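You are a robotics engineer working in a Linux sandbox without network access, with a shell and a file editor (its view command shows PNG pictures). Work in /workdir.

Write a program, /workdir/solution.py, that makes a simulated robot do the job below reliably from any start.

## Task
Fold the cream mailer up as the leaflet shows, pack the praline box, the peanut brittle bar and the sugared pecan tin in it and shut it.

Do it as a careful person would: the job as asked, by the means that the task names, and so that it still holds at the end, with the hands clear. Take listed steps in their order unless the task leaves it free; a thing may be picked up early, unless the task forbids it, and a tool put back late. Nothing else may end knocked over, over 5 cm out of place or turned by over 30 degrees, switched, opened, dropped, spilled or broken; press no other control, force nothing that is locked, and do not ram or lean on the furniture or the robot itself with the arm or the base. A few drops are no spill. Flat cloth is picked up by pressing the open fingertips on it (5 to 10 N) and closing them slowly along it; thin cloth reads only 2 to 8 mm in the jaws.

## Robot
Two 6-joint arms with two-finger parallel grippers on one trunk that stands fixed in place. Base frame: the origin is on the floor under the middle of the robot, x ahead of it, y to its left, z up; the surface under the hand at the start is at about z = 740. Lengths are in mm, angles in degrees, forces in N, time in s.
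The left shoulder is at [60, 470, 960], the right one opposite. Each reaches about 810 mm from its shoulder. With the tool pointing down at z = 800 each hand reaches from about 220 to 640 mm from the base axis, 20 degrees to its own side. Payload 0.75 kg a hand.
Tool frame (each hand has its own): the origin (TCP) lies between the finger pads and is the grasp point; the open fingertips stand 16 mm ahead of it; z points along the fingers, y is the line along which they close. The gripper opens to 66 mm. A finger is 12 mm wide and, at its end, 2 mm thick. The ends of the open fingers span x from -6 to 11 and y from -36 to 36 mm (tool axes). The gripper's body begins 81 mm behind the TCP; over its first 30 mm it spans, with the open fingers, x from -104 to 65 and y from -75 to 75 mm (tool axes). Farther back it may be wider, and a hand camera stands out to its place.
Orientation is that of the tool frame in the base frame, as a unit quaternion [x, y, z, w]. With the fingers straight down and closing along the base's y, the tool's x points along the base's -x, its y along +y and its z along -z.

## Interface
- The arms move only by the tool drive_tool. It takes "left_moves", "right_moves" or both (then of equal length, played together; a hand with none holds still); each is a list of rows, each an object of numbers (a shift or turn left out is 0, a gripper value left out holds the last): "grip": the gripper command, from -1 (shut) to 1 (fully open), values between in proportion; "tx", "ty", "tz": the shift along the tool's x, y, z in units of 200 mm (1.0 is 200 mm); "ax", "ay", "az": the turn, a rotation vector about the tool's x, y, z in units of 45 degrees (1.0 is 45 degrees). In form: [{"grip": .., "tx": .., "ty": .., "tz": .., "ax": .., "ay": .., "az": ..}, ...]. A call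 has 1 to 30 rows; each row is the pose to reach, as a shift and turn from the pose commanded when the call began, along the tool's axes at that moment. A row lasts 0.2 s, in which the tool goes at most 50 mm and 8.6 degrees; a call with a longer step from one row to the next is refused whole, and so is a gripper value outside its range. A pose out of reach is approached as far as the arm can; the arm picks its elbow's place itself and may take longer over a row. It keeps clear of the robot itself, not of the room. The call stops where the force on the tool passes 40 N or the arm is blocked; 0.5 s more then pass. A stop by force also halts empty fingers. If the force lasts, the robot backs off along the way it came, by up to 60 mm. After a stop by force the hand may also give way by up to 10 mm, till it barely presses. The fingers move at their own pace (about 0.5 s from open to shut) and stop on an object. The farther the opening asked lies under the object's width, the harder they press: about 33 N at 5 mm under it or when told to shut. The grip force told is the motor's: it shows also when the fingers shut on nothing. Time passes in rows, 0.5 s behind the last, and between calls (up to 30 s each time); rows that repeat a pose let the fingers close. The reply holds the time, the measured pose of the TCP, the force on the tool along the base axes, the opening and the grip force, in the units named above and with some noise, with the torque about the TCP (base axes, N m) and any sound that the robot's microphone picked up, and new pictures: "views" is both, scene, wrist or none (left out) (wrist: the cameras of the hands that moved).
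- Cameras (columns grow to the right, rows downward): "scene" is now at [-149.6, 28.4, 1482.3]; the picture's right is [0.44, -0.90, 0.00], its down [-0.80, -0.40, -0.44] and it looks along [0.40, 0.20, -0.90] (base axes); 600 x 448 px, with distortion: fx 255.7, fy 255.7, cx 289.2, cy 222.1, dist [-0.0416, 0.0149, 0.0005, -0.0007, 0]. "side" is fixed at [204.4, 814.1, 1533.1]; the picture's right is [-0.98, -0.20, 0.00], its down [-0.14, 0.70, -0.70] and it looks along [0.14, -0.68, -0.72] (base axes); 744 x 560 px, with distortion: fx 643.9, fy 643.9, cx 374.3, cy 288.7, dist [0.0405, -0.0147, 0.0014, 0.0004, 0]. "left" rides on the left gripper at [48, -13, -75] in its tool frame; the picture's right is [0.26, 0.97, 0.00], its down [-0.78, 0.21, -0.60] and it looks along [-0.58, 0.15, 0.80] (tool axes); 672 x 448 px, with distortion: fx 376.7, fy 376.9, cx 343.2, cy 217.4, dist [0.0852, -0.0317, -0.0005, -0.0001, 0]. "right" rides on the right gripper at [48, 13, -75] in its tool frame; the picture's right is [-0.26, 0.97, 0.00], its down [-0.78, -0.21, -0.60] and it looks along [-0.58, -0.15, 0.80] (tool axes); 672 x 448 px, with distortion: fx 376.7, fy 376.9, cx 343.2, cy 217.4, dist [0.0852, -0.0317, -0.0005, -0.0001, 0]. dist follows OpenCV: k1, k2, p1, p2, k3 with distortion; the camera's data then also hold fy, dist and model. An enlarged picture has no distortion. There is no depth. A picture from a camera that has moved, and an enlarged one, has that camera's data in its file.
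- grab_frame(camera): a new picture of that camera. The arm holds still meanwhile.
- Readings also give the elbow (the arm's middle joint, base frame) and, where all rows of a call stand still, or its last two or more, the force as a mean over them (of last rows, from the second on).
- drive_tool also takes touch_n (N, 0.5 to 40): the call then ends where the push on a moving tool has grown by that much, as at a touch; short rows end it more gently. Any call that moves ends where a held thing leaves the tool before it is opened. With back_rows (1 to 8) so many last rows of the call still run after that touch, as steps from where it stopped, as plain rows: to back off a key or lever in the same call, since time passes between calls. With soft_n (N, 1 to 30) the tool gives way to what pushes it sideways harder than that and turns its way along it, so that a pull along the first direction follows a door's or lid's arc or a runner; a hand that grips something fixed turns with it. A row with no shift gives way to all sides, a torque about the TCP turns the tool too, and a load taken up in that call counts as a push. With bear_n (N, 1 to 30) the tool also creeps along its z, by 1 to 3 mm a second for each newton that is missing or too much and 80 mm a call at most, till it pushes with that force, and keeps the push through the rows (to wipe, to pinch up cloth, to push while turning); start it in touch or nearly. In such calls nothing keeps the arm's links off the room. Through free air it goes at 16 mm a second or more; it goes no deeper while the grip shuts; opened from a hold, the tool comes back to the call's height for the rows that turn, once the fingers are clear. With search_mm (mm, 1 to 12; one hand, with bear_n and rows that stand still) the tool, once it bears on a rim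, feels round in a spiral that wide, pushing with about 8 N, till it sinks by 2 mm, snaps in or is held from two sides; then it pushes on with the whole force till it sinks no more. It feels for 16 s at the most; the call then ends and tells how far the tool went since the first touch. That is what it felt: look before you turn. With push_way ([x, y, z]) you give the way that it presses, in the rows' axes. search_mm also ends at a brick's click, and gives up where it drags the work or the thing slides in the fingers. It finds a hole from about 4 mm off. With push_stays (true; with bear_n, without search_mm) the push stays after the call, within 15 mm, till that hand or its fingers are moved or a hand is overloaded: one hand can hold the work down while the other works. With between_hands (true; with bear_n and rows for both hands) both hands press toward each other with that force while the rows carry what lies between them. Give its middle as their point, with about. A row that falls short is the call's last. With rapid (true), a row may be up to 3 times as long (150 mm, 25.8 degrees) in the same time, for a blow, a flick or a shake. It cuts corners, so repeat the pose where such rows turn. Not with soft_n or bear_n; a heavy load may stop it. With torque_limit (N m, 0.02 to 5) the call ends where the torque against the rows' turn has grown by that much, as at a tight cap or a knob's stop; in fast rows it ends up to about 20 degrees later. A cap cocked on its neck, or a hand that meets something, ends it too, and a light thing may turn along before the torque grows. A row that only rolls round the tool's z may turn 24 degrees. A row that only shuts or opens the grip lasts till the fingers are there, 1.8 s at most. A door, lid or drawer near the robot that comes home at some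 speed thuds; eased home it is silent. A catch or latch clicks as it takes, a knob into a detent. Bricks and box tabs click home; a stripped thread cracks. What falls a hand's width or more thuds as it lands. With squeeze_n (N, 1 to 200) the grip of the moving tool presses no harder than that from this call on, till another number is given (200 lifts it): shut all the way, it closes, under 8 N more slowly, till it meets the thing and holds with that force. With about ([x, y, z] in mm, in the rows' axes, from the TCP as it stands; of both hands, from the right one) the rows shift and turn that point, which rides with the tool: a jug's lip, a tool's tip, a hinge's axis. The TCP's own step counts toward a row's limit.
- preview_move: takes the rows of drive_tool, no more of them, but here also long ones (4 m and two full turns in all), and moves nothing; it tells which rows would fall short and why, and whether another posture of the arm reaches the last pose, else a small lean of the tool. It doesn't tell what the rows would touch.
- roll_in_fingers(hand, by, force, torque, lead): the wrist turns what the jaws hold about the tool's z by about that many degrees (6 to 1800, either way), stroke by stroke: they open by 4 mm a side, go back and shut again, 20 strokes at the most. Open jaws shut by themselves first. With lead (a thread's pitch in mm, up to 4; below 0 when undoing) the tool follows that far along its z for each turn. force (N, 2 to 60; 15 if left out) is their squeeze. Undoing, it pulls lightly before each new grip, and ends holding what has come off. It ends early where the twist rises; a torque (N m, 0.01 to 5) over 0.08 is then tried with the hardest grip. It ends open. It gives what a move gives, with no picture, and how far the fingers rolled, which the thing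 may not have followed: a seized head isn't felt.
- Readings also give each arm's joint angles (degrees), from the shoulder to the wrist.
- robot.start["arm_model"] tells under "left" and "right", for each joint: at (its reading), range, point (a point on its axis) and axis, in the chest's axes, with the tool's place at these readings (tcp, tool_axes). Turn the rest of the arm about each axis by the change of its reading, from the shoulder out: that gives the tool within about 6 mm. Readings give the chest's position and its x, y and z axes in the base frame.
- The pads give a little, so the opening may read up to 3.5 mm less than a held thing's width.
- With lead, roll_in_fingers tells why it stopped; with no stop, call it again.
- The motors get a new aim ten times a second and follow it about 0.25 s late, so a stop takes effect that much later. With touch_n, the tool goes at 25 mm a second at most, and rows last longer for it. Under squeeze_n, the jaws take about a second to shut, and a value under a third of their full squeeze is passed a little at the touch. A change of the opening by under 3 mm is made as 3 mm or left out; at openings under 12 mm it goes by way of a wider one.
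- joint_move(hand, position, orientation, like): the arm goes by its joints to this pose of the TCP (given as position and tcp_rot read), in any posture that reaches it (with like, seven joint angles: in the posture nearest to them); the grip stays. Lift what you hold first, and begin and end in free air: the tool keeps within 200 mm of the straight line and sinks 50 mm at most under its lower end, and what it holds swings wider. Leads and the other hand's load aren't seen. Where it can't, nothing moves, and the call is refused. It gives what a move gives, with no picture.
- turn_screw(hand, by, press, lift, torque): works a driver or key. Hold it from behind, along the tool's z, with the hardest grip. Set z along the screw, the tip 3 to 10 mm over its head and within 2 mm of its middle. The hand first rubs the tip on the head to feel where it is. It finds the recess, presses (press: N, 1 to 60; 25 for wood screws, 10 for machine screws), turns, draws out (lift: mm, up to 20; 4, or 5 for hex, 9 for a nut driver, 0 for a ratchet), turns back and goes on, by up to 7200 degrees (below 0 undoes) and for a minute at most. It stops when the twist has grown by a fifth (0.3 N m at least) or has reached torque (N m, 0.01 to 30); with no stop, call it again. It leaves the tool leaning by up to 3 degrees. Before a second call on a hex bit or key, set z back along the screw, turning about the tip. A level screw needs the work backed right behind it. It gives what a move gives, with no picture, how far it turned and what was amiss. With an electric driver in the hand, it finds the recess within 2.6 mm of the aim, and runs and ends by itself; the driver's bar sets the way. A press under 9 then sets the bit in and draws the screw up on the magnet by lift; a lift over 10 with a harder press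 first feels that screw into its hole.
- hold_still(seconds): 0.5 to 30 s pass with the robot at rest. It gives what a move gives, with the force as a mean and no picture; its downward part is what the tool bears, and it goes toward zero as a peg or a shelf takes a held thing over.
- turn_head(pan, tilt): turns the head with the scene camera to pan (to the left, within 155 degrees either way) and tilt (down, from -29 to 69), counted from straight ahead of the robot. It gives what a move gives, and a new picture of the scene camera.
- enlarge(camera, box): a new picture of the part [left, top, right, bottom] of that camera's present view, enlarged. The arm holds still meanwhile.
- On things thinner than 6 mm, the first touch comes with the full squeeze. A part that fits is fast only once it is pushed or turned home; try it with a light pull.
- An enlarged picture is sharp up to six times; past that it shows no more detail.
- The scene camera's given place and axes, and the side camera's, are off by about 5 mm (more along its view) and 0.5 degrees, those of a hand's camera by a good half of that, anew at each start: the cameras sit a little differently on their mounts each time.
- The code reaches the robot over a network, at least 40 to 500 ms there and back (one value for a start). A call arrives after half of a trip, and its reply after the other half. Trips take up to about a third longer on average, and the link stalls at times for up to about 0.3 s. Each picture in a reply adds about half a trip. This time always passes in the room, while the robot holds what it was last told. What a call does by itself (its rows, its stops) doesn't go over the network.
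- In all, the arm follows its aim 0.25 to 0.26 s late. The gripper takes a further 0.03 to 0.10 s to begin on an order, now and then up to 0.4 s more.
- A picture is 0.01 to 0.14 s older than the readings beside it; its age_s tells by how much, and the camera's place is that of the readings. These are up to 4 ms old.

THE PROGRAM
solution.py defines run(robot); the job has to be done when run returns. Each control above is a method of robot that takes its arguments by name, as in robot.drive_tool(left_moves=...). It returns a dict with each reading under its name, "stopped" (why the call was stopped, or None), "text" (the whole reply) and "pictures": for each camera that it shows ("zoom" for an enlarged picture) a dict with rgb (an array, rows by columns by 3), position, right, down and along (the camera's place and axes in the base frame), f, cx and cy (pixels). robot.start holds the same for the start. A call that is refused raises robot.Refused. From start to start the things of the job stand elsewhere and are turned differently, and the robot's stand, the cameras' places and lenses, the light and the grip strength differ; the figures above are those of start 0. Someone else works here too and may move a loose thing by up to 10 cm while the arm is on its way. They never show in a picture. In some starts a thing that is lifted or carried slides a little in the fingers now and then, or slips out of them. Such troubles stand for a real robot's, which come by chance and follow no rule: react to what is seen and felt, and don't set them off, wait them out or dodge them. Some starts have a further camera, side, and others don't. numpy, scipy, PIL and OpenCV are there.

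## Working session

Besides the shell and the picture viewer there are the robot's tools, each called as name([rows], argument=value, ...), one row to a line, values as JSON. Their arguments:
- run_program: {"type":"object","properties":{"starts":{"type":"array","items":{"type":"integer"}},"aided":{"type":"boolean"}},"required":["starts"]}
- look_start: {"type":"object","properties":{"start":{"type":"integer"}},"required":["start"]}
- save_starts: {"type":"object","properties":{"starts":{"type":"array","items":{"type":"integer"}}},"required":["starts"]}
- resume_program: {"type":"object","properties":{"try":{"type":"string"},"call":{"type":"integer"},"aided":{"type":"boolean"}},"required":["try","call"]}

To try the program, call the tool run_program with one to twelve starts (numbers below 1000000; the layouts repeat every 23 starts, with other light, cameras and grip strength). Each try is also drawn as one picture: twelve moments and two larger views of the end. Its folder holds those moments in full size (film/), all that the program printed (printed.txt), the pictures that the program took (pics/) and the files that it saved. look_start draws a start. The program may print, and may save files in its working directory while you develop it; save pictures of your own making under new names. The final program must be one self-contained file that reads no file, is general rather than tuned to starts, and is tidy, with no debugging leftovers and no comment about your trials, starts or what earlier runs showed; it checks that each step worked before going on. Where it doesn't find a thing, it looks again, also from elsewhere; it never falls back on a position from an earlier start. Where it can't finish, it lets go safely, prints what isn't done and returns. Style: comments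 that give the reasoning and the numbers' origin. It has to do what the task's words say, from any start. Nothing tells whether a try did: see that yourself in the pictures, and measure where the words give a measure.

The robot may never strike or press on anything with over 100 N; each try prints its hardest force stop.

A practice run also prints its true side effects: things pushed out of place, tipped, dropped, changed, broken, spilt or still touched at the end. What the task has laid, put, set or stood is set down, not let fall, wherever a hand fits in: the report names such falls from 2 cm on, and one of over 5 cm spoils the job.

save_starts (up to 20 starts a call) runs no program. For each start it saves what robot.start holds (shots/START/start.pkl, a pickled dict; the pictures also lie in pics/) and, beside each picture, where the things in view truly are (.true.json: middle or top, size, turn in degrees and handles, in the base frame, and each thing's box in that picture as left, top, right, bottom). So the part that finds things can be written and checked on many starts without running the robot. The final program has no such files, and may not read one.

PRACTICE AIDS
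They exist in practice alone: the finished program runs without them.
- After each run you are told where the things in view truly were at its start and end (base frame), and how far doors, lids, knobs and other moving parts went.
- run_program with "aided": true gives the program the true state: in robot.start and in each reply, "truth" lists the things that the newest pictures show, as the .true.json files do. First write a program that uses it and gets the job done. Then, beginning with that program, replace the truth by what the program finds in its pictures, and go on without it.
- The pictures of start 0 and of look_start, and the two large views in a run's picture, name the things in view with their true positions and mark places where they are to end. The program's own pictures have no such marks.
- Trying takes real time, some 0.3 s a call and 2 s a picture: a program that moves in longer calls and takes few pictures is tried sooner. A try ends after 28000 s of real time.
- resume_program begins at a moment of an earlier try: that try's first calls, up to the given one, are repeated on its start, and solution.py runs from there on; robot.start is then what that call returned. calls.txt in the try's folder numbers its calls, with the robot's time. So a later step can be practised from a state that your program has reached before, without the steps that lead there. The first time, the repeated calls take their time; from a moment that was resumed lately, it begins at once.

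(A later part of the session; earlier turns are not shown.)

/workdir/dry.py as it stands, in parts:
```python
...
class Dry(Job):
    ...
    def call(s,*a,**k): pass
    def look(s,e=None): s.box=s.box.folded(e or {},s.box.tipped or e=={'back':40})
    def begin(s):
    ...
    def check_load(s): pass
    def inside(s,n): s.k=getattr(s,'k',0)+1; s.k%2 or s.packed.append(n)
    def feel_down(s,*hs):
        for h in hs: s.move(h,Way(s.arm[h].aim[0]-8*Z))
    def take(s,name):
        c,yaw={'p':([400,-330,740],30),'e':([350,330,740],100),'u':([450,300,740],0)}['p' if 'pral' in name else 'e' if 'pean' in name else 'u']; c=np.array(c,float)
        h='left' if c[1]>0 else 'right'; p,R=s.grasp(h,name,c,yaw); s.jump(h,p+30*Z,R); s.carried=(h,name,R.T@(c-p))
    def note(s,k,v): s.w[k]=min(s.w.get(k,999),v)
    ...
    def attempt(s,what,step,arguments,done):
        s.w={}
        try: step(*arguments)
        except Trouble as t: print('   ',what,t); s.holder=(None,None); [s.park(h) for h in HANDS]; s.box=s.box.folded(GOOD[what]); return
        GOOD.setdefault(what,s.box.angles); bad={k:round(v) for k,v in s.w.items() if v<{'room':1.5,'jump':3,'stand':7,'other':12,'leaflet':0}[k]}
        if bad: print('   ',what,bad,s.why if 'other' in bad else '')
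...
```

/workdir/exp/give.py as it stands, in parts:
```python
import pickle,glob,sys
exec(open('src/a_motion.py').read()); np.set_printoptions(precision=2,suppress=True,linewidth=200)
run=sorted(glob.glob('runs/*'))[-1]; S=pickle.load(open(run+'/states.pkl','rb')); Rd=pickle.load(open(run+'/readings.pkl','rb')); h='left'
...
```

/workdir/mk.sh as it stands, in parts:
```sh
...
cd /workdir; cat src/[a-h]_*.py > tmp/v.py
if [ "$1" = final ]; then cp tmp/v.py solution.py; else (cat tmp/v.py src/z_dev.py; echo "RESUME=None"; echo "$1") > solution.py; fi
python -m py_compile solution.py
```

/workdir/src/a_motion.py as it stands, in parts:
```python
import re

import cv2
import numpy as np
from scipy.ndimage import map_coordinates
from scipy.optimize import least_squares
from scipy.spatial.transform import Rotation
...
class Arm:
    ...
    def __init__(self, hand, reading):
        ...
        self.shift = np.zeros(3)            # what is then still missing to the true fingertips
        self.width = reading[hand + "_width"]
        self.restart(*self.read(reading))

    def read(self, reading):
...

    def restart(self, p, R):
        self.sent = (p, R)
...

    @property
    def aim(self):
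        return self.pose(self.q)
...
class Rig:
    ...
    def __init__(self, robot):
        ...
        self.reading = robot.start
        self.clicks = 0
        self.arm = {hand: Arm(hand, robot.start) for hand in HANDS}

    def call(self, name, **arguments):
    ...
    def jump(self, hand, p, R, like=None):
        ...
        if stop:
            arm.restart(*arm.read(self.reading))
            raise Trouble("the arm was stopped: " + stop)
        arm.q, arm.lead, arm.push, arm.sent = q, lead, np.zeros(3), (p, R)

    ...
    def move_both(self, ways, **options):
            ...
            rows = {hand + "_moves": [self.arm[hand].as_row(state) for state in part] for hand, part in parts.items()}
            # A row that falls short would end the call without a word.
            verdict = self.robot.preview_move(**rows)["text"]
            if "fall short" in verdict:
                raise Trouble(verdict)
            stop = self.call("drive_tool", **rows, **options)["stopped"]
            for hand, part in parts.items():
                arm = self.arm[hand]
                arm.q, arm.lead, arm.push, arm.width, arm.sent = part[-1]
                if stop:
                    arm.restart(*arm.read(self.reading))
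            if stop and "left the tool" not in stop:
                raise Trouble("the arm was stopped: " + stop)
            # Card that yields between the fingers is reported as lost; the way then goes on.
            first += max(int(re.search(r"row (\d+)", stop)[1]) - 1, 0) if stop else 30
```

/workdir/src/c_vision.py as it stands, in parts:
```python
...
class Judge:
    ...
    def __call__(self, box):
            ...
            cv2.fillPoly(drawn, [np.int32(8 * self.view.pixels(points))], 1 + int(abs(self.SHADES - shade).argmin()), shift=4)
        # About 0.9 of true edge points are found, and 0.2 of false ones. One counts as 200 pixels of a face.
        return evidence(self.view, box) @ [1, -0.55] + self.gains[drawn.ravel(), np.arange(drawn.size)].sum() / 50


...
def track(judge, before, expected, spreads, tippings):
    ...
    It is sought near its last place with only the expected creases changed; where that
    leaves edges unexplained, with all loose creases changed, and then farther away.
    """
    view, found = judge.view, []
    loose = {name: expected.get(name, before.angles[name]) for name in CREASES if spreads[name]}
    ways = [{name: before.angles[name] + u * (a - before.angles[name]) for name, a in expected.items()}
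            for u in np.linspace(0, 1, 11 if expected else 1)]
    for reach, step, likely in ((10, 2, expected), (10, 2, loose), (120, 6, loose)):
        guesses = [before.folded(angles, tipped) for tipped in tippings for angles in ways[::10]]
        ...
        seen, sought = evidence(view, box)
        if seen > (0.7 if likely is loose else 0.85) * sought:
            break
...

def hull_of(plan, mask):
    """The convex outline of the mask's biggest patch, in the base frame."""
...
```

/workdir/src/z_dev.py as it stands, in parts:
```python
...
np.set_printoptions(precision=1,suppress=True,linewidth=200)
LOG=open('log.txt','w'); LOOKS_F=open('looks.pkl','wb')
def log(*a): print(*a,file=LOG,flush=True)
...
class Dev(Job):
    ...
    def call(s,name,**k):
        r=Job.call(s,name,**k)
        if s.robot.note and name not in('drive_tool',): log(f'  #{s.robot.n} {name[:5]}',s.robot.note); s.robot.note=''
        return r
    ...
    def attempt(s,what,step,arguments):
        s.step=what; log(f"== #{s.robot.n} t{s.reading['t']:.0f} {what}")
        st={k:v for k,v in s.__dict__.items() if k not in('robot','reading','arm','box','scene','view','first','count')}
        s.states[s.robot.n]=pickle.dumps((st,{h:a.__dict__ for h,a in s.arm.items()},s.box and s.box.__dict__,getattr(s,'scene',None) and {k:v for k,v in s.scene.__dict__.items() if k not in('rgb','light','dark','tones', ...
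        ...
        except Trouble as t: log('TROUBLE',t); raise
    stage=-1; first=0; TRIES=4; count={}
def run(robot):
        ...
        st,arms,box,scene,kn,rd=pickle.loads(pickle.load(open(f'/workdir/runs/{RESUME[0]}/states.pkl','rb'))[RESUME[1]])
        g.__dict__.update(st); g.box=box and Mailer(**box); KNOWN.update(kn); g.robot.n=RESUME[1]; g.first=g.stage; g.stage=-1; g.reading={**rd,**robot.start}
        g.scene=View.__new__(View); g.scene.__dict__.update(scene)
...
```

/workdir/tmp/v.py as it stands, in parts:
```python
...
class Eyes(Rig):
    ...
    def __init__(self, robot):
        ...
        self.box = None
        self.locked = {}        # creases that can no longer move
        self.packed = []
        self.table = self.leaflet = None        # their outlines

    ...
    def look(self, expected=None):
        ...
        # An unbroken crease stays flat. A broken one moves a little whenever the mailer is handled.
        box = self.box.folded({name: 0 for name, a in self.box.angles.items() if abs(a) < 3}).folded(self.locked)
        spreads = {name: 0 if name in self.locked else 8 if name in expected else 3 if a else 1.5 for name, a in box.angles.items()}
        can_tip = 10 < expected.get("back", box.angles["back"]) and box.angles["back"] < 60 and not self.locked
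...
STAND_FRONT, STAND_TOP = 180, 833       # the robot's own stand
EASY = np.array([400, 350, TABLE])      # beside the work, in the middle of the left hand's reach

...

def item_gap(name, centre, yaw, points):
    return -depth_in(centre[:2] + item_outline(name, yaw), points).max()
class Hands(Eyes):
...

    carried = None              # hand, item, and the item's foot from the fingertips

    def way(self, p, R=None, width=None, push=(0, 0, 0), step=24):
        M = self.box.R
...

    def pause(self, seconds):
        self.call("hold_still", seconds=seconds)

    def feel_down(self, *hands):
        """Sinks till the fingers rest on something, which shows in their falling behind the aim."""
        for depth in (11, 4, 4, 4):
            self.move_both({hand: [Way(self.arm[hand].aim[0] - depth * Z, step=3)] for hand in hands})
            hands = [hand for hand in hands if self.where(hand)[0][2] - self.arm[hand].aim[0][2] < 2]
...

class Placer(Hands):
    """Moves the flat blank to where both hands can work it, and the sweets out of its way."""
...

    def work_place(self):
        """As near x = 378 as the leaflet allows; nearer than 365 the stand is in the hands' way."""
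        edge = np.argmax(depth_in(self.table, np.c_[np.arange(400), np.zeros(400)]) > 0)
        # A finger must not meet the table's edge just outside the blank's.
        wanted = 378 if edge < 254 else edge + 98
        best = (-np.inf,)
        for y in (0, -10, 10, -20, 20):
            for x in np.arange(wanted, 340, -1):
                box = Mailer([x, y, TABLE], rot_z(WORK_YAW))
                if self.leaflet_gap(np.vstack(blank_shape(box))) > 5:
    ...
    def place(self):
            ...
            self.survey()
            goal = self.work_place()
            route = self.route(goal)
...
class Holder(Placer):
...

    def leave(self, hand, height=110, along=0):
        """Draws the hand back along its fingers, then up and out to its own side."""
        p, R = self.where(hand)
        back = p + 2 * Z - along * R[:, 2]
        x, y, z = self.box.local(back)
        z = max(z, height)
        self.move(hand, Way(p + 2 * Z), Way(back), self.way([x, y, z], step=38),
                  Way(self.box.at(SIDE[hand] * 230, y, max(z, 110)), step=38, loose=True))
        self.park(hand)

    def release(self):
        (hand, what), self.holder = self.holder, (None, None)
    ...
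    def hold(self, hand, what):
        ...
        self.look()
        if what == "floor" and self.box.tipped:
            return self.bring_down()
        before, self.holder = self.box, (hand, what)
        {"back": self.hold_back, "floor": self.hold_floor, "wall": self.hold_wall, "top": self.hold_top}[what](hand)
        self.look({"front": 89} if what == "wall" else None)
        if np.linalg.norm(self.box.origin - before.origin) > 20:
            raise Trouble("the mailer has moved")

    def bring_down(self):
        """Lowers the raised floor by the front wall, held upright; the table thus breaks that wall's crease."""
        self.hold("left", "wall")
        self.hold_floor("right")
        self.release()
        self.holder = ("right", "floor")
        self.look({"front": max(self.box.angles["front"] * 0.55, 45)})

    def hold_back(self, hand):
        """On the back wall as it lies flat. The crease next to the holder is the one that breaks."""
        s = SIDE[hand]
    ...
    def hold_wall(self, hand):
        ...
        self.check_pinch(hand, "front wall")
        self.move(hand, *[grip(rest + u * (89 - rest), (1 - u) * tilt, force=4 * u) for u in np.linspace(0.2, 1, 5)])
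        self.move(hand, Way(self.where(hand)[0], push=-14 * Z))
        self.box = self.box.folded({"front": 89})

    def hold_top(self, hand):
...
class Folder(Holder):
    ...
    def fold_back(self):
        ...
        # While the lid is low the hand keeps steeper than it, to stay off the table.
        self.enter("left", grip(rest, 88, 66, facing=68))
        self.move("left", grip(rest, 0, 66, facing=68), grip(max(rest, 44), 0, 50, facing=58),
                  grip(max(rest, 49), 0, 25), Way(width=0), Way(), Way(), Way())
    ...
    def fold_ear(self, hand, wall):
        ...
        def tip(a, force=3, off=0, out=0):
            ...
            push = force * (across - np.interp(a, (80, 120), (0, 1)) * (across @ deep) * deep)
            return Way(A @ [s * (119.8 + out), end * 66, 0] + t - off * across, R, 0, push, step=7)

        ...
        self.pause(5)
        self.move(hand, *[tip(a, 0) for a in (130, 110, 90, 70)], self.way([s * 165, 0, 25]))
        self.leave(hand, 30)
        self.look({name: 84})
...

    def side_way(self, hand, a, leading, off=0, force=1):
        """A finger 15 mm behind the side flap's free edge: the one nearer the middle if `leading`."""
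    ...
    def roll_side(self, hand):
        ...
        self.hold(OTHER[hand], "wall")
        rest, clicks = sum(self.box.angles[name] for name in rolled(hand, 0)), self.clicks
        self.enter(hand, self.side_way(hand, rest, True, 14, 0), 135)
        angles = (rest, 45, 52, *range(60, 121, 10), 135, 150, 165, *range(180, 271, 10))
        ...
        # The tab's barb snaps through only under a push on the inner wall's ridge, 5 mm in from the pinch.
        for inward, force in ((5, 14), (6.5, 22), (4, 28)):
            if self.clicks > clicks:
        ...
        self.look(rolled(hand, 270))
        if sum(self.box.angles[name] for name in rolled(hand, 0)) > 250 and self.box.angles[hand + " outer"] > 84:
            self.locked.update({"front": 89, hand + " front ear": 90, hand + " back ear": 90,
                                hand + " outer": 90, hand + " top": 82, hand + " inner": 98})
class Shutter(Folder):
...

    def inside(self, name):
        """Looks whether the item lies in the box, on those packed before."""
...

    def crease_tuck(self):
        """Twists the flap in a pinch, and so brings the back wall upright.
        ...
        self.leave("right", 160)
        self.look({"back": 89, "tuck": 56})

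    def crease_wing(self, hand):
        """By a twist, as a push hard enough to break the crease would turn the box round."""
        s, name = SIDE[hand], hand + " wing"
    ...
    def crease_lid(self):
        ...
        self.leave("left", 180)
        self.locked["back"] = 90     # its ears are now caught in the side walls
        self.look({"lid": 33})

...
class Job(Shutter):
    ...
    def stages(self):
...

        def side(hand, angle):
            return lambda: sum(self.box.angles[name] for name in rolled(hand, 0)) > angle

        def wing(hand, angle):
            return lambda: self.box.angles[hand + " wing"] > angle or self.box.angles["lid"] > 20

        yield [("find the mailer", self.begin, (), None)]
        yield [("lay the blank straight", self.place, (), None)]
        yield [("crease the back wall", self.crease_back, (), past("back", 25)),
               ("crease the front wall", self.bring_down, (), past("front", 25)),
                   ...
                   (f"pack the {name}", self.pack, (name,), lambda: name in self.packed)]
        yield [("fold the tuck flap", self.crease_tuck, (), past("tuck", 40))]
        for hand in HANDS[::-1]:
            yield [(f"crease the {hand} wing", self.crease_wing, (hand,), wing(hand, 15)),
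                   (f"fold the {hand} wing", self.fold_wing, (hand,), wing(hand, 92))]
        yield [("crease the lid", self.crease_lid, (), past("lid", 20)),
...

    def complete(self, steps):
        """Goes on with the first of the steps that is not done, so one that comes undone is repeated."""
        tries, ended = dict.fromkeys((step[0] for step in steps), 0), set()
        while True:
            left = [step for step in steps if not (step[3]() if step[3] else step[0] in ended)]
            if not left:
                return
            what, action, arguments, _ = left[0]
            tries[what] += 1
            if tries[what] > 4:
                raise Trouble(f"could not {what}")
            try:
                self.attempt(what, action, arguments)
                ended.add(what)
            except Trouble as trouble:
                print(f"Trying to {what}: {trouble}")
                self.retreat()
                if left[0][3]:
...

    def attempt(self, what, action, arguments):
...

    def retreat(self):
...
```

```bash
cd /workdir; cp -r src old/src_062; python - <<'E'
import sys; sys.path.insert(0,'exp')
from sub import sub
sub('a_motion.py',
('from scipy.ndimage import map_coordinates\n',''),
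('''        self.width = reading[hand + "_width"]
        self.restart(*self.read(reading))
''','''        self.restart(reading)
'''),
(('    def restart(self, p, R):','    @property\n    def aim'),'''    def restart(self, reading):
        """Takes the command to be the one that would hold the arm where it is read."""
        self.q = inverse(self.hand, *self.read(reading))
        self.lead, self.push, self.width = np.zeros(6), np.zeros(3), reading[self.hand + "_width"]
        self.sent = self.command(self.q, self.lead, self.push)

'''),
('''        self.clicks = 0
''','''        self.clicks = 0
        self.carried = None
'''),
('''            arm.restart(*arm.read(self.reading))
            raise Trouble("the arm was stopped: " + stop)
        arm.q,''','''            arm.restart(self.reading)
            raise Trouble("the arm was stopped: " + stop)
        arm.q,'''),
(('            # A row that falls short would',None),'''            # A row that falls short would end the call without a word.
            verdict = self.call("preview_move", **rows)["text"]
            if "fall short" in verdict:
                raise Trouble(verdict)
            stop = self.call("drive_tool", **rows, **options)["stopped"]
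            if stop and (self.carried or "left the tool" not in stop):
                for hand in parts:
                    self.arm[hand].restart(self.reading)
                raise Trouble("the arm was stopped: " + stop)
            # Card that yields between the fingers is reported as lost; the way then goes on.
            done = int(re.search(r"row (\\d+)", stop)[1]) if stop and "row " in stop else 30
            for hand, part in parts.items():
                arm = self.arm[hand]
                arm.q, arm.lead, arm.push, arm.width, arm.sent = part[:done][-1]
            first += done
'''))
sub('c_vision.py',
('''        # About 0.9 of true edge points are found, and 0.2 of false ones. One counts as 200 pixels of a face.
        return evidence(self.view, box) @ [1, -0.55] + self.gains[drawn.ravel(), np.arange(drawn.size)].sum() / 50
''','''        # A tuck flap bent that far under a raised lid would look like the lid, but it would spring back.
        impossible = box.angles["tuck"] > 85 and box.angles["lid"] < 50
        # About 0.9 of true edge points are found, and 0.2 of false ones. One counts as 200 pixels of a face.
        return evidence(self.view, box) @ [1, -0.55] + self.gains[drawn.ravel(), np.arange(drawn.size)].sum() / 50 - 50 * impossible
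'''),
('''    leaves edges unexplained, with all loose creases changed, and then farther away.
    """
    view, found = judge.view, []
    loose = {name: expected.get(name, before.angles[name]) for name in CREASES if spreads[name]}
''','''    leaves edges unexplained, with all broken creases changed, and then with any, farther away.
    """
    view, found = judge.view, []
    loose = {name: expected.get(name, before.angles[name]) for name in CREASES if spreads[name]}
    broken = {name: angle for name, angle in loose.items() if angle or name in expected}
'''),
('((10, 2, expected), (10, 2, loose), (120, 6, loose))','((10, 2, expected), (10, 2, broken), (120, 6, loose))'),
('(0.7 if likely is loose else 0.85)','(0.85 if likely is expected else 0.72)'))
sub('d_eyes.py',
('''        self.locked = {}        # creases that can no longer move
''','''        self.broken = set()     # creases that have been bent
        self.locked = {}        # creases that can no longer move, and their angles
'''),
('''        box = self.box.folded({name: 0 for name, a in self.box.angles.items() if abs(a) < 3}).folded(self.locked)
''','''        self.broken |= {name for name, a in self.box.angles.items() if name in expected or abs(a) > 12}
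        box = self.box.folded({name: 0 for name in CREASES if name not in self.broken}).folded(self.locked)
'''))
sub('e_place.py',
('''    carried = None              # hand, item, and the item's foot from the fingertips

''',''),
('''def item_gap(name''','''Load = namedtuple("Load", "hand name offset mask")      # offset: its foot from the fingertips, tool axes


def item_gap(name'''),
('''    def feel_down(self, *hands):
        """Sinks till the fingers rest on something, which shows in their falling behind the aim."""
        for depth in (11, 4, 4, 4):
''','''    def feel_down(self, *hands, depths=(11, 4, 4, 4)):
        """Sinks till the fingers rest on something, which shows in their falling behind the aim."""
        for depth in depths:
'''),
(('class Placer(Hands):','    def work_place(self):'),'''class Carrier(Hands):
    """Finds the sweets, picks them up and sets them down."""

    def find_items(self, view):
        found = {name: find_item(view, name, *ITEM_RANGE) for name in ITEMS if name not in self.packed}
        self.items = {name: (centre, yaw) for name, (centre, yaw, fit) in found.items() if fit > 0.5}

    def locate(self, name):
        """An item's place and yaw, from the scene camera or else from a hand's camera."""
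        for hand in HANDS:
            self.park(hand)
        self.find_items(self.overview())
        for x, y in ((330, 330), (480, 250), (330, -330), (480, -250), (330, 60)):
            if name in self.items:
                break
            hand = "left" if y > 0 else "right"
            self.jump(hand, [x, y, TABLE + 280], reaching(level([x, y, 0] - shoulder(hand)), 0))
            centre, yaw, fit = find_item(self.hand_view(hand), name, *ITEM_RANGE)
            if fit > 0.5:
                self.items[name] = (centre, yaw)
            self.park(hand)
        if name not in self.items:
            raise Trouble(f"the {name} is not to be seen")
        return self.items[name]

    def others_gap(self, name, points):
        return min([999] + [item_gap(other, *pose, points) for other, pose in self.items.items() if other != name])

    def grasp(self, hand, name, centre, yaw):
        """A pose that takes the item across its width, steep enough to go into the mailer; or None."""
        away = level(centre - shoulder(hand))
        turns = range(-140, 141, 20) if ITEMS[name][0] == ITEMS[name][1] else wrap(yaw - bearing(away) + np.array([0, 180]))
        for lean in (12, 2):
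            for turn in sorted(turns, key=abs):
                R = reaching(rot_z(turn) @ away, lean)
                p = centre + (3 + 5 * sin(lean)) * Z
                way = [p + R @ [x, 0, z] for x, z in ((0, 0), (0, -50), (60, -105))]
                if (self.others_gap(name, p + np.outer((-38, 38), R[:, 1])) > 10
                        and all(self.fits(hand, q, R) and not (self.locked and self.mailer_gap(q, R) < 15) for q in way)):
                    return p, R
        return None

    def pull(self, hand, name, centre, yaw):
        """Slides an item that cannot be gripped where it lies by 80 mm, with a fingertip on it."""
        start, rim = centre + ITEM_HEIGHT * Z, placed(self.box, RIM[0], np.c_[RIM[1], np.zeros(len(RIM[1]))])
        rim = rim[rim[:, 2] < TABLE + 20]

        def merit(way):
            path = [centre + distance * way for distance in (30, 55, 80)]
            room = min(min(self.others_gap(name, spot[:2] + item_outline(name, yaw)), item_gap(name, spot, yaw, rim)) for spot in path)
            on_table = depth_in(self.table, path[-1]) > 40 and self.leaflet_gap(path[-1]) > 50
            return (on_table, room > 5, bool(self.grasp(hand, name, path[-1], yaw)), -np.linalg.norm(path[-1] - EASY * [1, -SIDE[hand], 1]))

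        way = max((rot_z(a) @ X for a in range(0, 360, 15)), key=merit)
        R, end = pressing(hand, start), pressing(hand, start + 80 * way)
        if not self.fits(hand, start, R):
            raise Trouble(f"the {name} lies out of reach")
        self.jump(hand, start + 70 * Z, R)
        self.move(hand, Way(start + 10 * Z, width=0), Way())
        self.press(hand, 4)
        self.move(hand, Way(self.where(hand)[0] + 80 * way, end, push=2 * way - 4 * Z, step=8))
        self.lift_off(60, hand)

    def take(self, name):
        """Picks the item up by 30 mm."""
        for _ in range(7):
            centre, yaw = self.locate(name)
            hand = "left" if centre[1] > 0 else "right"
            pose = self.grasp(hand, name, centre, yaw)
            if not pose:
                self.pull(hand, name, centre, yaw)
            elif self.pick(hand, name, centre, yaw, *pose):
                return
        raise Trouble(f"the {name} does not come to lie where it can be taken")

    def pick(self, hand, name, centre, yaw, p, R):
        """Gives whether the item was still there. From above and behind it shows between the fingers."""
        above = p + R @ [60, 0, -105]
        self.jump(hand, above, R)
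        self.move(hand, Way(p + R @ [50, 0, -60], width=66), squeeze_n=200)
        # The hand's camera is the more exact, and a second look shows whether someone is moving the item.
        first, (seen, turned, fit) = (find_item(self.hand_view(hand), name, centre - 120, centre + 120) for _ in range(2))
        turn = wrap(turned - yaw, 180)
        if fit > 0.5 and np.linalg.norm(seen - centre) < 15 and np.linalg.norm(seen - first[0]) < 2.5 and abs(turn) < 10:
            p, R = p + seen - centre, rot_z(turn) @ R
            self.move(hand, Way(p - 35 * R[:, 2], R), Way(p, step=10))
            if self.where(hand)[0][2] < p[2] + 5 and self.grip(hand, name):
                return True
            self.move(hand, Way(self.where(hand)[0], width=66), Way(), Way(), Way(p - 35 * R[:, 2]), squeeze_n=200)
        self.move(hand, Way(above))
        return False

    def grip(self, hand, name):
        """Closes on the item, notes how it sits in the fingers and lifts it. Sweets dent from 7 N on."""
        self.move(hand, Way(width=0), Way(), Way(), squeeze_n=5)
        view, (p, R) = self.hand_view(hand), self.where(hand)
        centre, _, fit = find_item(view, name, p - 90, p + 90)
        if not self.holds(hand, name) or fit < 0.3 or np.linalg.norm((centre - p)[:2]) > 15:
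            return False
        self.carried = Load(hand, name, R.T @ (centre - p), item_mask(view, name))
        self.move(hand, Way(p + 30 * Z, step=12))
        self.check_load()
        return True

    def holds(self, hand, name):
        return abs(self.reading[hand + "_width"] - ITEMS[name][1] + 1) <= 5

    def check_load(self):
        if not self.holds(*self.carried[:2]):
            raise Trouble(f"the {self.carried.name} has slipped out of the {self.carried.hand} hand")

    def load_slid(self):
        """Whether the hand's camera shows the load elsewhere than when it was gripped; 3 mm change a twelfth of it."""
        hand, name, _, before = self.carried
        now = item_mask(self.hand_view(hand), name)
        return (now ^ before).sum() > before.sum() / 12

    def set_down(self, p):
        """Lowers the load till it stands (the fingers then at p) and opens just clear of it."""
        hand, name = self.carried[:2]
        self.move(hand, Way(p + 8 * Z, step=12), Way(p - 1.5 * Z, step=3), Way())
        self.carried = None
        self.move(hand, Way(self.where(hand)[0], width=ITEMS[name][1] + 5), Way(), Way(), squeeze_n=200)

    def set_on_table(self):
        hand, _, offset, _ = self.carried
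        p, R = self.arm[hand].aim
        self.set_down(np.r_[p[:2], TABLE - (R @ offset)[2]])

    def put_down(self):
        """Gives up carrying: the load, if it is still there, is set on the table beside the mailer."""
        hand, name, offset, _ = self.carried
        if self.holds(hand, name):
            p, R = self.where(hand)
            x, y, _ = self.box.local(p + R @ offset)
            if abs(x) < 170 and abs(y) < 80 and self.locked:
                self.move(hand, *[Way(self.box.at(x, y, 84) - R @ offset, width=0) for x in (x, SIDE[hand] * 210)])
            self.set_on_table()
        self.carried = None

    def stow(self, keep_clear):
        """Sets the load down on free table beside the work, turned so that it is easy to take again."""
        hand, name, offset, _ = self.carried
        (p, R), easy = self.arm[hand].aim, EASY * [1, -SIDE[hand], 1]
        spots = [easy + [x, y, 0] for x in range(-100, 121, 20) for y in range(-160, 161, 20)]
        for spot in sorted(spots, key=lambda spot: np.linalg.norm(spot - easy)):
            if depth_in(self.table, spot) < 70 or self.leaflet_gap(spot) < 130 or self.others_gap(name, spot) < 80:
                continue
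            for turn in (0, 20, -20, 40, -40, 60, -60, 80, -80):
                facing = rot_z(bearing(spot - shoulder(hand)) - bearing(p - shoulder(hand)) + turn) @ R
                end, yaw = spot - facing @ offset, bearing(facing[:, 1]) + 90
                if (item_gap(name, spot, yaw, keep_clear) > 55 and self.grasp(hand, name, spot, yaw)
                        and self.arm[hand].reaches(Way(end + 30 * Z, facing), Way(end))):
                    self.move(hand, Way(end + 30 * Z, facing))
                    self.set_down(end)
                    self.move(hand, Way(end - 100 * facing[:, 2]))
                    return
        raise Trouble(f"there is no free place for the {name}")


class Placer(Carrier):
    """Moves the flat blank to where both hands can work it, and the sweets out of its way."""

    goal = None

    def survey(self):
        view = self.overview()
        self.table, self.leaflet = find_table(view, self.box)
        if self.table is None:
            raise Trouble("the table is not to be seen")
        self.find_items(view)

    def clear(self, boxes):
        """Moves an item that lies within a finger's room (40 mm) of the blank at these poses, if any does."""
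        keep_clear = np.vstack([box.origin[:2] + RIM[1][::2] @ box.R[:2, :2].T for box in boxes])
        for name, (centre, yaw) in self.items.items():
            if item_gap(name, centre, yaw, keep_clear) < 40:
                self.take(name)
                self.stow(keep_clear)
                return True
        return False

'''),
('''        wanted = 378 if edge < 254 else edge + 98
''','''        wanted = HOME.origin[0] if edge < 254 else edge + 98
'''),
('''"""As near x = 378 as the leaflet allows; nearer than 365 the stand is in the hands' way."""''','''"""As near HOME as the leaflet allows."""'''),
('''Mailer([x, y, TABLE], rot_z(WORK_YAW))''','''Mailer([x, y, TABLE], HOME.R)'''),
('''EASY = np''','''# Under x = 365 the stand is in the hands' way, and over 395 the lid is out of their reach.
HOME = Mailer([378, 0, TABLE], rot_z(WORK_YAW))
ITEM_RANGE = ((170, -620), (760, 620))  # the part of the table that the hands reach
EASY = np'''),
(('            goal = self.work_place()',None),'''            self.goal = self.work_place()
            route = self.route(self.goal)
            if self.clear(route):
                continue
            if self.near(self.goal, 1):
                return
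            self.drag(route)
        raise Trouble("the blank does not get to its place")
'''),
('''    def pause(self''','''    def near(self, goal, slack):
        off = (*(self.box.origin - goal.origin)[:2], wrap(self.box.yaw - goal.yaw))
        return (np.abs(off) < slack * np.array([3.5, 10, 2.5])).all()

    def pause(self'''))
sub('a_motion.py',('import re\n','import re\nfrom collections import namedtuple\n'))
sub('c_vision.py',('def hull_of(','''def item_mask(view, name):
    """The item's whole outline in the picture, with its lettering filled in."""
    coloured = cv2.morphologyEx(np.uint8(colour_score(view, *ITEMS[name][2:]) > 0), cv2.MORPH_OPEN, np.ones((5, 5)))
    patches = cv2.findContours(cv2.morphologyEx(coloured, cv2.MORPH_CLOSE, np.ones((15, 15))), cv2.RETR_EXTERNAL, cv2.CHAIN_APPROX_SIMPLE)[0]
    mask = np.zeros_like(coloured)
    if patches:
        cv2.fillConvexPoly(mask, cv2.convexHull(max(patches, key=cv2.contourArea)), 1)
    return mask > 0


def hull_of('''))
sub('d_eyes.py',('''        self.packed = []
''','''        self.items = {}         # place and yaw of the sweets on the table
        self.packed = []
'''))
sub('f_fold.py',
(('    def leave(self, hand','    def release(self)'),'''    def leave(self, hand, height=110, along=0):
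        """Draws the hand back along its fingers, then up and out to its own side."""
        p, R = self.where(hand)
        back = p + 2 * Z - along * R[:, 2]
        up = np.r_[back[:2], max(back[2], TABLE + height)]
        out = [up[0], -SIDE[hand] * max(-SIDE[hand] * up[1], 230 - SIDE[hand] * self.box.origin[1]), max(up[2], TABLE + 110)]
        self.move(hand, Way(p + 2 * Z), Way(back), Way(up, step=38), Way(out, step=38, loose=True))
        self.park(hand)

'''),
('''        if what == "floor" and self.box.tipped:
            return self.bring_down()
''','''        if what == "floor" and self.box.tipped:
            return self.bring_down()
        if what == "top" and "tuck" not in self.broken and not self.near(HOME, 3.5):
            self.hold(hand, "wall")
            self.release()
'''),
('''            raise Trouble("the mailer has moved")
''','''            raise Trouble("the mailer has moved")
        if what == "wall" and self.box.angles["back"] > 25 and not self.near(HOME, 1.5):
            self.slide_home(hand)

    def slide_home(self, hand):
        """By the pinched front wall. With the lid raised, the leaflet is no longer in the way."""
        p, R = self.where(hand)
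        end = HOME.at(*self.box.local(p))
        self.move(hand, Way(p, push=-Z), Way(end, HOME.R @ self.box.R.T @ R, push=-Z, step=8), Way(push=-14 * Z))
        self.box = Mailer(HOME.origin, HOME.R, self.box.angles)
        self.look()
'''),
('''        self.move(hand, *[grip(rest + u * (89 - rest), (1 - u) * tilt, force=4 * u) for u in np.linspace(0.2, 1, 5)])
        self.move(hand, Way(self.where(hand)[0], push=-14 * Z))
        self.box = self.box.folded({"front": 89})
''','''        # A tuck flap that touches the leaflet would keep the lid from rising, so it is drawn away.
        self.box = self.box.moved(-10 * self.box.tipped * self.box.R[:, 1], 0).folded({"front": 89})
        self.move(hand, *[grip(rest + u * (89 - rest), (1 - u) * tilt, force=4 * u) for u in np.linspace(0.2, 1, 5)])
        self.move(hand, Way(self.where(hand)[0], push=-14 * Z))
'''),
('''        if np.linalg.norm(self.box.origin - before.origin) > 20:''','''        if np.linalg.norm(self.box.origin - before.origin) > 25:'''),
('''        self.enter("left", grip(rest, 88, 66, facing=68))
        self.move("left", grip(rest, 0, 66, facing=68), grip(max(rest, 44), 0, 50, facing=58),''','''        self.enter("left", grip(rest + 4, 88, 66, facing=68))
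        self.move("left", grip(rest + 3, 0, 66, facing=68), grip(max(rest, 44), 0, 50, facing=58),'''),
('''            return Way(A @ [s * (119.8 + out), end * 66, 0] + t - off * across, R, 0, push, step=7)''','''            # Farther out the gripper's low end has to pass over the sweets.
            return Way(A @ [s * (119.8 + out), end * (66 + out / 4), 0] + t - off * across, R, 0, push, step=7)'''),
('''self.way([s * 165, 0, 25]))
        self.leave(hand, 30)''','''self.way([s * 165, 0, 36]))
        self.leave(hand, 40)'''),
('''        rest, clicks = sum(self.box.angles[name] for name in rolled(hand, 0)), self.clicks
''','''        rest, clicks = self.roll_of(hand), self.clicks
'''),
('''    def side_way(self''','''    def roll_of(self, hand):
        return sum(self.box.angles[name] for name in rolled(hand, 0))

    def side_way(self'''),
('''        for inward, force in ((5, 14), (6.5, 22), (4, 28)):''','''        for inward, force in ((4.5, 14), (6, 22), (3, 26), (7.5, 22)):'''),
('''        if sum(self.box.angles[name] for name in rolled(hand, 0)) > 250 and self.box.angles[hand + " outer"] > 84:
''','''        if self.roll_of(hand) > 250 and self.box.angles[hand + " outer"] > 84:
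            if self.clicks == clicks:
                print(f"The {hand} side stands folded, but its tab was not heard to snap in.")
'''))
sub('g_shut.py',
(('    def inside(self, name):','    def crease_tuck'),'''    def seat(self):
        """Where the next item's foot belongs: in the middle, as the wings and the tuck flap hang along the walls.

        The fingers' backs need more room, the deeper they go; the leaning back wall gives it.
        """
        return np.array([0, 7 if self.packed else 12, CARD + ITEM_HEIGHT * len(self.packed)])

    def inside(self, name):
        """Looks where the item lies in the box, on those packed before; None if it does not."""
        view = self.look()
        # The front wall hides a part of the floor.
        view.dark |= view.covered(block((-93, 93), (-44, -41), (0, 60)) @ self.box.R.T + self.box.origin)
        centre, _, fit = find_item(view, name, self.box.origin - 130, self.box.origin + 130, TABLE + self.seat()[2])
        place = self.box.local(centre)
        return place if fit > 0.25 and abs(place[0]) < 75 and abs(place[1]) < 50 else None

    def pack(self, name):
        self.release()
        place = self.inside(name)
        if place is None:
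            self.put_in(name)
            place = self.inside(name)
        for _ in range(3):
            if place is None:
                raise Trouble(f"the {name} is not in the box")
            # Farther off it would be in the way of a wing or of the tuck flap.
            if abs(place[0]) < 14 and place[1] > self.seat()[1] - 9:
                self.packed.append(name)
                return
            self.shove(place)
            place = self.inside(name)

    def put_in(self, name):
        self.take(name)
        hand, s, (_, y, foot) = self.carried.hand, SIDE[self.carried.hand], self.seat()
        p, held = self.arm[hand].aim
        R = self.box.R @ reaching(-s * X, np.degrees(np.arccos(-held[2, 2])))

        def at(x, z):
            return self.box.at(x, y, z) - R @ self.carried.offset

        beside = at(s * 210, 30)
        # On the way there the wrist must roll the way round that keeps off its stop.
        rolls = [bearing(q - shoulder(hand)) + wrap(bearing(-A[:, 0]) - bearing(q - shoulder(hand))) for q, A in ((p, held), (beside, R))]
        self.move(hand, Way((p + beside) / 2, rot_z((rolls[1] - rolls[0]) / 2) @ held), Way(beside, R))
        self.look()
        self.check_load()
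        if self.load_slid():
            # The pads hold only its upper 12 mm, so it gets a new grip before it goes over the wall.
            self.set_on_table()
            if not self.grip(hand, name):
                raise Trouble(f"the {name} could not be gripped again")
        R = self.box.R @ reaching(-s * X, np.degrees(np.arccos(-held[2, 2])))
        self.move(hand, Way(at(s * 175, 82), R), Way(at(0, 82)))
        self.set_down(at(0, foot))
        self.move(hand, self.way([0, y, 80], step=12), self.way([0, 0, 100]))
        self.leave(hand)

    def shove(self, place):
        """Slides an item that lies off its seat there, with a fingertip on it."""
        hand = "right" if place[0] > 0 else "left"
        self.hold(OTHER[hand], "top")
        R, shift = axes(leaning(SIDE[hand], 12, 0), Y, -SIDE[hand] * X), self.box.R @ (self.seat() - place)
        # The shut fingers are a wedge, which has to clear the walls. An item that fell may lie aslant.
        self.enter(hand, self.way([*np.clip(place[:2], (-55, -16), (55, 20)), WALL_TOP + 6], R, 0))
        self.feel_down(hand, depths=[4] * 15)
        p = self.where(hand)[0]
        self.move(hand, Way(p, push=-4 * Z), Way(p + shift, push=2 * unit(shift) - 4 * Z, step=5))
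        self.leave(hand)
        self.release()

'''),
('''        self.look({"back": 89, "tuck": 56})
''','''        self.look({"back": 89, "tuck": 56})
        if self.box.angles["back"] > 80:
            self.locked["back"] = 90     # its ears are now caught in the side walls
'''),
('''        self.locked["back"] = 90     # its ears are now caught in the side walls
        self.look({"lid": 33})''','''        self.look({"lid": 33})'''))
sub('h_run.py',
(('        def side(hand','        yield [("find'),'''        def side(hand, angle):
            return lambda: self.roll_of(hand) > angle

        def laid():
            return bool(self.broken) or self.goal is not None and self.near(self.goal, 3)

'''),
('''        yield [("lay the blank straight", self.place, (), None)]
        yield [("crease the back wall"''','''        yield [("lay the blank straight", self.place, (), laid),
               ("crease the back wall"'''),
('wing(hand, 15)','past(hand + " wing", 15)'),('wing(hand, 92)','past(hand + " wing", 92)'),
('''("fold the tuck flap", self.crease_tuck, (), past("tuck", 40))''','''("fold the tuck flap", self.crease_tuck, (), lambda: self.box.angles["tuck"] > 40 and "back" in self.locked)'''),
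(('    def complete(self','def run(robot)'),'''    def complete(self, steps):
        """Goes on with the first of the steps that is not done, so one that comes undone is repeated."""
        tries = dict.fromkeys((step[0] for step in steps), 0)
        while left := [step for step in steps if not step[3]()]:
            what, action, arguments, _ = left[0]
            tries[what] += 1
            if tries[what] > 5:
                raise Trouble(f"could not {what}")
            self.attempt(what, action, arguments)

    def attempt(self, what, action, arguments):
        """After a trouble the hands are cleared, and the mailer is measured anew."""
        try:
            action(*arguments)
        except Trouble as trouble:
            print(f"Trying to {what}: {trouble}")
            self.retreat()
            if self.goal is not None:
                with suppress(Trouble):
                    self.look({name: self.box.angles[name] for name in self.broken if name not in self.locked})

    def retreat(self):
        """Sets down what is carried, lets go and parks both hands, the holder last."""
        if self.carried:
            with suppress(Trouble):
                self.put_down()
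        self.carried = None
        for hand in sorted(HANDS, key=lambda hand: hand == self.holder[0]):
            if not self.parked(hand):
                with suppress(Trouble):
                    self.move(hand, Way(self.where(hand)[0], width=min(self.reading[hand + "_width"] + 12, 66)), Way(), Way(), squeeze_n=200)
                    self.leave(hand, 110, 40)
            # Where that way is barred, straight up and then by the joints.
            if not self.parked(hand):
                with suppress(Trouble):
                    self.move(hand, Way(self.where(hand)[0] + 90 * Z, loose=True))
                with suppress(Trouble):
                    self.park(hand)
        self.holder = (None, None)

    def work(self):
        try:
            for steps in self.stages():
                self.complete(steps)
            print("The mailer is folded, packed and shut.")
        except Trouble as trouble:
            self.retreat()
            print(f"Not done: {trouble}, nor what comes after it. Packed: {', '.join(self.packed) or 'nothing'}.")


'''),
('''self.begin, (), None)]''','''self.begin, (), lambda: self.scene_error.any())]'''))
sub('a_motion.py',('from collections import namedtuple\n','from collections import namedtuple\nfrom contextlib import suppress\n'))
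sub('z_dev.py',
("""        r=Job.call(s,name,**k)
        if s.robot.note and name not in('drive_tool',)""","""        r=Job.call(s,name,**k)
        if s.robot.note and name not in('drive_tool','preview_move')"""),
("""        try: step(*arguments)
        except Trouble as t: log('TROUBLE',t); raise
""","""        def logged(*a):
            try: step(*a)
            except Trouble as t: log('TROUBLE',t); raise
        Job.attempt(s,what,logged,arguments)
    def item_true(s,name):
        t=[t for t in s.reading.get('truth',[]) if t['name']==name]
        return s.G[0]@t[0]['centre']+s.G[1]-8*Z if t else np.full(3,np.nan)
    def hand_view(s,hand,picture=None):
        v=Job.hand_view(s,hand,picture); s.hv=v
        if s.goal is not None: pickle.dump(dict(n=s.robot.n,step=s.step,hand=hand,rgb=cv2.imencode('.jpg',s.reading['pictures'][hand]['rgb'])[1],pic={k:x for k,x in s.reading['pictures'][hand].items() if k!='rgb'},camera=v.camera,where=s.where(hand),by=sys._getframe(1).f_code.co_name),HAND_F); HAND_F.flush()
        return v
    def grip(s,hand,name):
        ok=Job.grip(s,hand,name); c=s.carried
        log(f'  #{s.robot.n} GRIP',ok,c and c.offset); return ok
    def load_slid(s):
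        r=Job.load_slid(s); c=s.carried; now=item_mask(s.hv,c.name); p,R=s.where(c.hand)
        log(f'  #{s.robot.n} SLID',r,f'{(now^c.mask).sum()/c.mask.sum():.3f}','true off',s.item_true(c.name)-p-R@c.offset); return r
    def inside(s,name):
        r=Job.inside(s,name)
        if r is not None: log(f'  #{s.robot.n} INSIDE',r,'true',s.box.local(s.item_true(name)))
        return r
"""),
("LOOKS_F=open('looks.pkl','wb')","LOOKS_F=open('looks.pkl','wb'); HAND_F=open('hand.pkl','wb')"),
("'scene','view','first','count')","'scene','view','hv','first','count','goal')"),
("st={k:v","st={'goal':s.goal and s.goal.__dict__}|{k:v"),
("g.__dict__.update(st); ","g.__dict__.update(st); g.goal=g.goal and Mailer(**g.goal); "),
("stage=-1; first=0;","G=(np.eye(3),np.zeros(3)); stage=-1; first=0;"))
s=open('dry.py').read()
s=s.replace("def inside(s,n): s.k=getattr(s,'k',0)+1; s.k%2 or s.packed.append(n)","def inside(s,n): s.k=getattr(s,'k',0)+1; return [s.seat(),None,s.seat()+[30*(-1)**s.k,-20,0]][s.k%3]\n    def load_slid(s): return False")
s=s.replace("s.carried=(h,name,R.T@(c-p))","s.carried=Load(h,name,R.T@(c-p),None)").replace("def feel_down(s,*hs):\n        for h in hs: s.move(h,Way(s.arm[h].aim[0]-8*Z))","def feel_down(s,*hs,depths=None):\n        for h in hs: s.move(h,Way(s.arm[h].aim[0]-(53-16*len(s.packed) if depths else 8)*Z))")
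s=s.replace("def look(s,e=None): s.box=","def look(s,e=None): s.broken|=set(e or {}); s.box=")
open('dry.py','w').write(s)
E
./mk.sh 'Dev.TRIES=3'; python dry.py; python dry.py '[(362,0,-90,615,1),(362,15,-95,615,-1),(395,-15,-85,700,1),(400,15,-96,700,-1)]'; python exp/low.py | grep -E "^(fold|crease|raise)"; python -m pyflakes tmp/v.py 2>&1 | head
```

```text
373 0 -90 0
    crease the front wall {'other': 12} ('dummy', 'dummy', array([17., 22., 88.]))
    fold the front wall up {'other': 7} ('f+1', 'rail', array([-15.,  -9.,  84.]))
The right side stands folded, but its tab was not heard to snap in.
The left side stands folded, but its tab was not heard to snap in.
362 0 -90 1
    fold the back wall up {'leaflet': -3} 
The right side stands folded, but its tab was not heard to snap in.
The left side stands folded, but its tab was not heard to snap in.
362 15 -95 -1
    crease the back wall {'stand': -1} 
    crease the front wall {'stand': 7} 
The right side stands folded, but its tab was not heard to snap in.
The left side stands folded, but its tab was not heard to snap in.
395 -15 -85 1
The right side stands folded, but its tab was not heard to snap in.
The left side stands folded, but its tab was not heard to snap in.
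400 15 -96 -1
The right side stands folded, but its tab was not heard to snap in.
The left side stands folded, but its tab was not heard to snap in.
crease the back wall [ -29. -132.   -0.] [  -1. -110.   26.]
fold the left back ear in [-266.    4.   19.] [-226.   87.   26.]
fold the left front ear in [-246.  -75.   23.] [-226.    5.   26.]
fold the right back ear in [226.   4.  19.] [266.  87.  26.]
fold the right front ear in [226. -75.  23.] [246.   5.  26.]
crease the right side [225. -36.  -1.] [249.  -8.  26.]
raise the right side [225. -33.  11.] [243. -10.  26.]
crease the left side [-249.  -36.   -1.] [-225.   -8.   26.]
raise the left side [-243.  -33.   11.] [-225.  -10.   26.]
python3.13: No module named pyflakes
```

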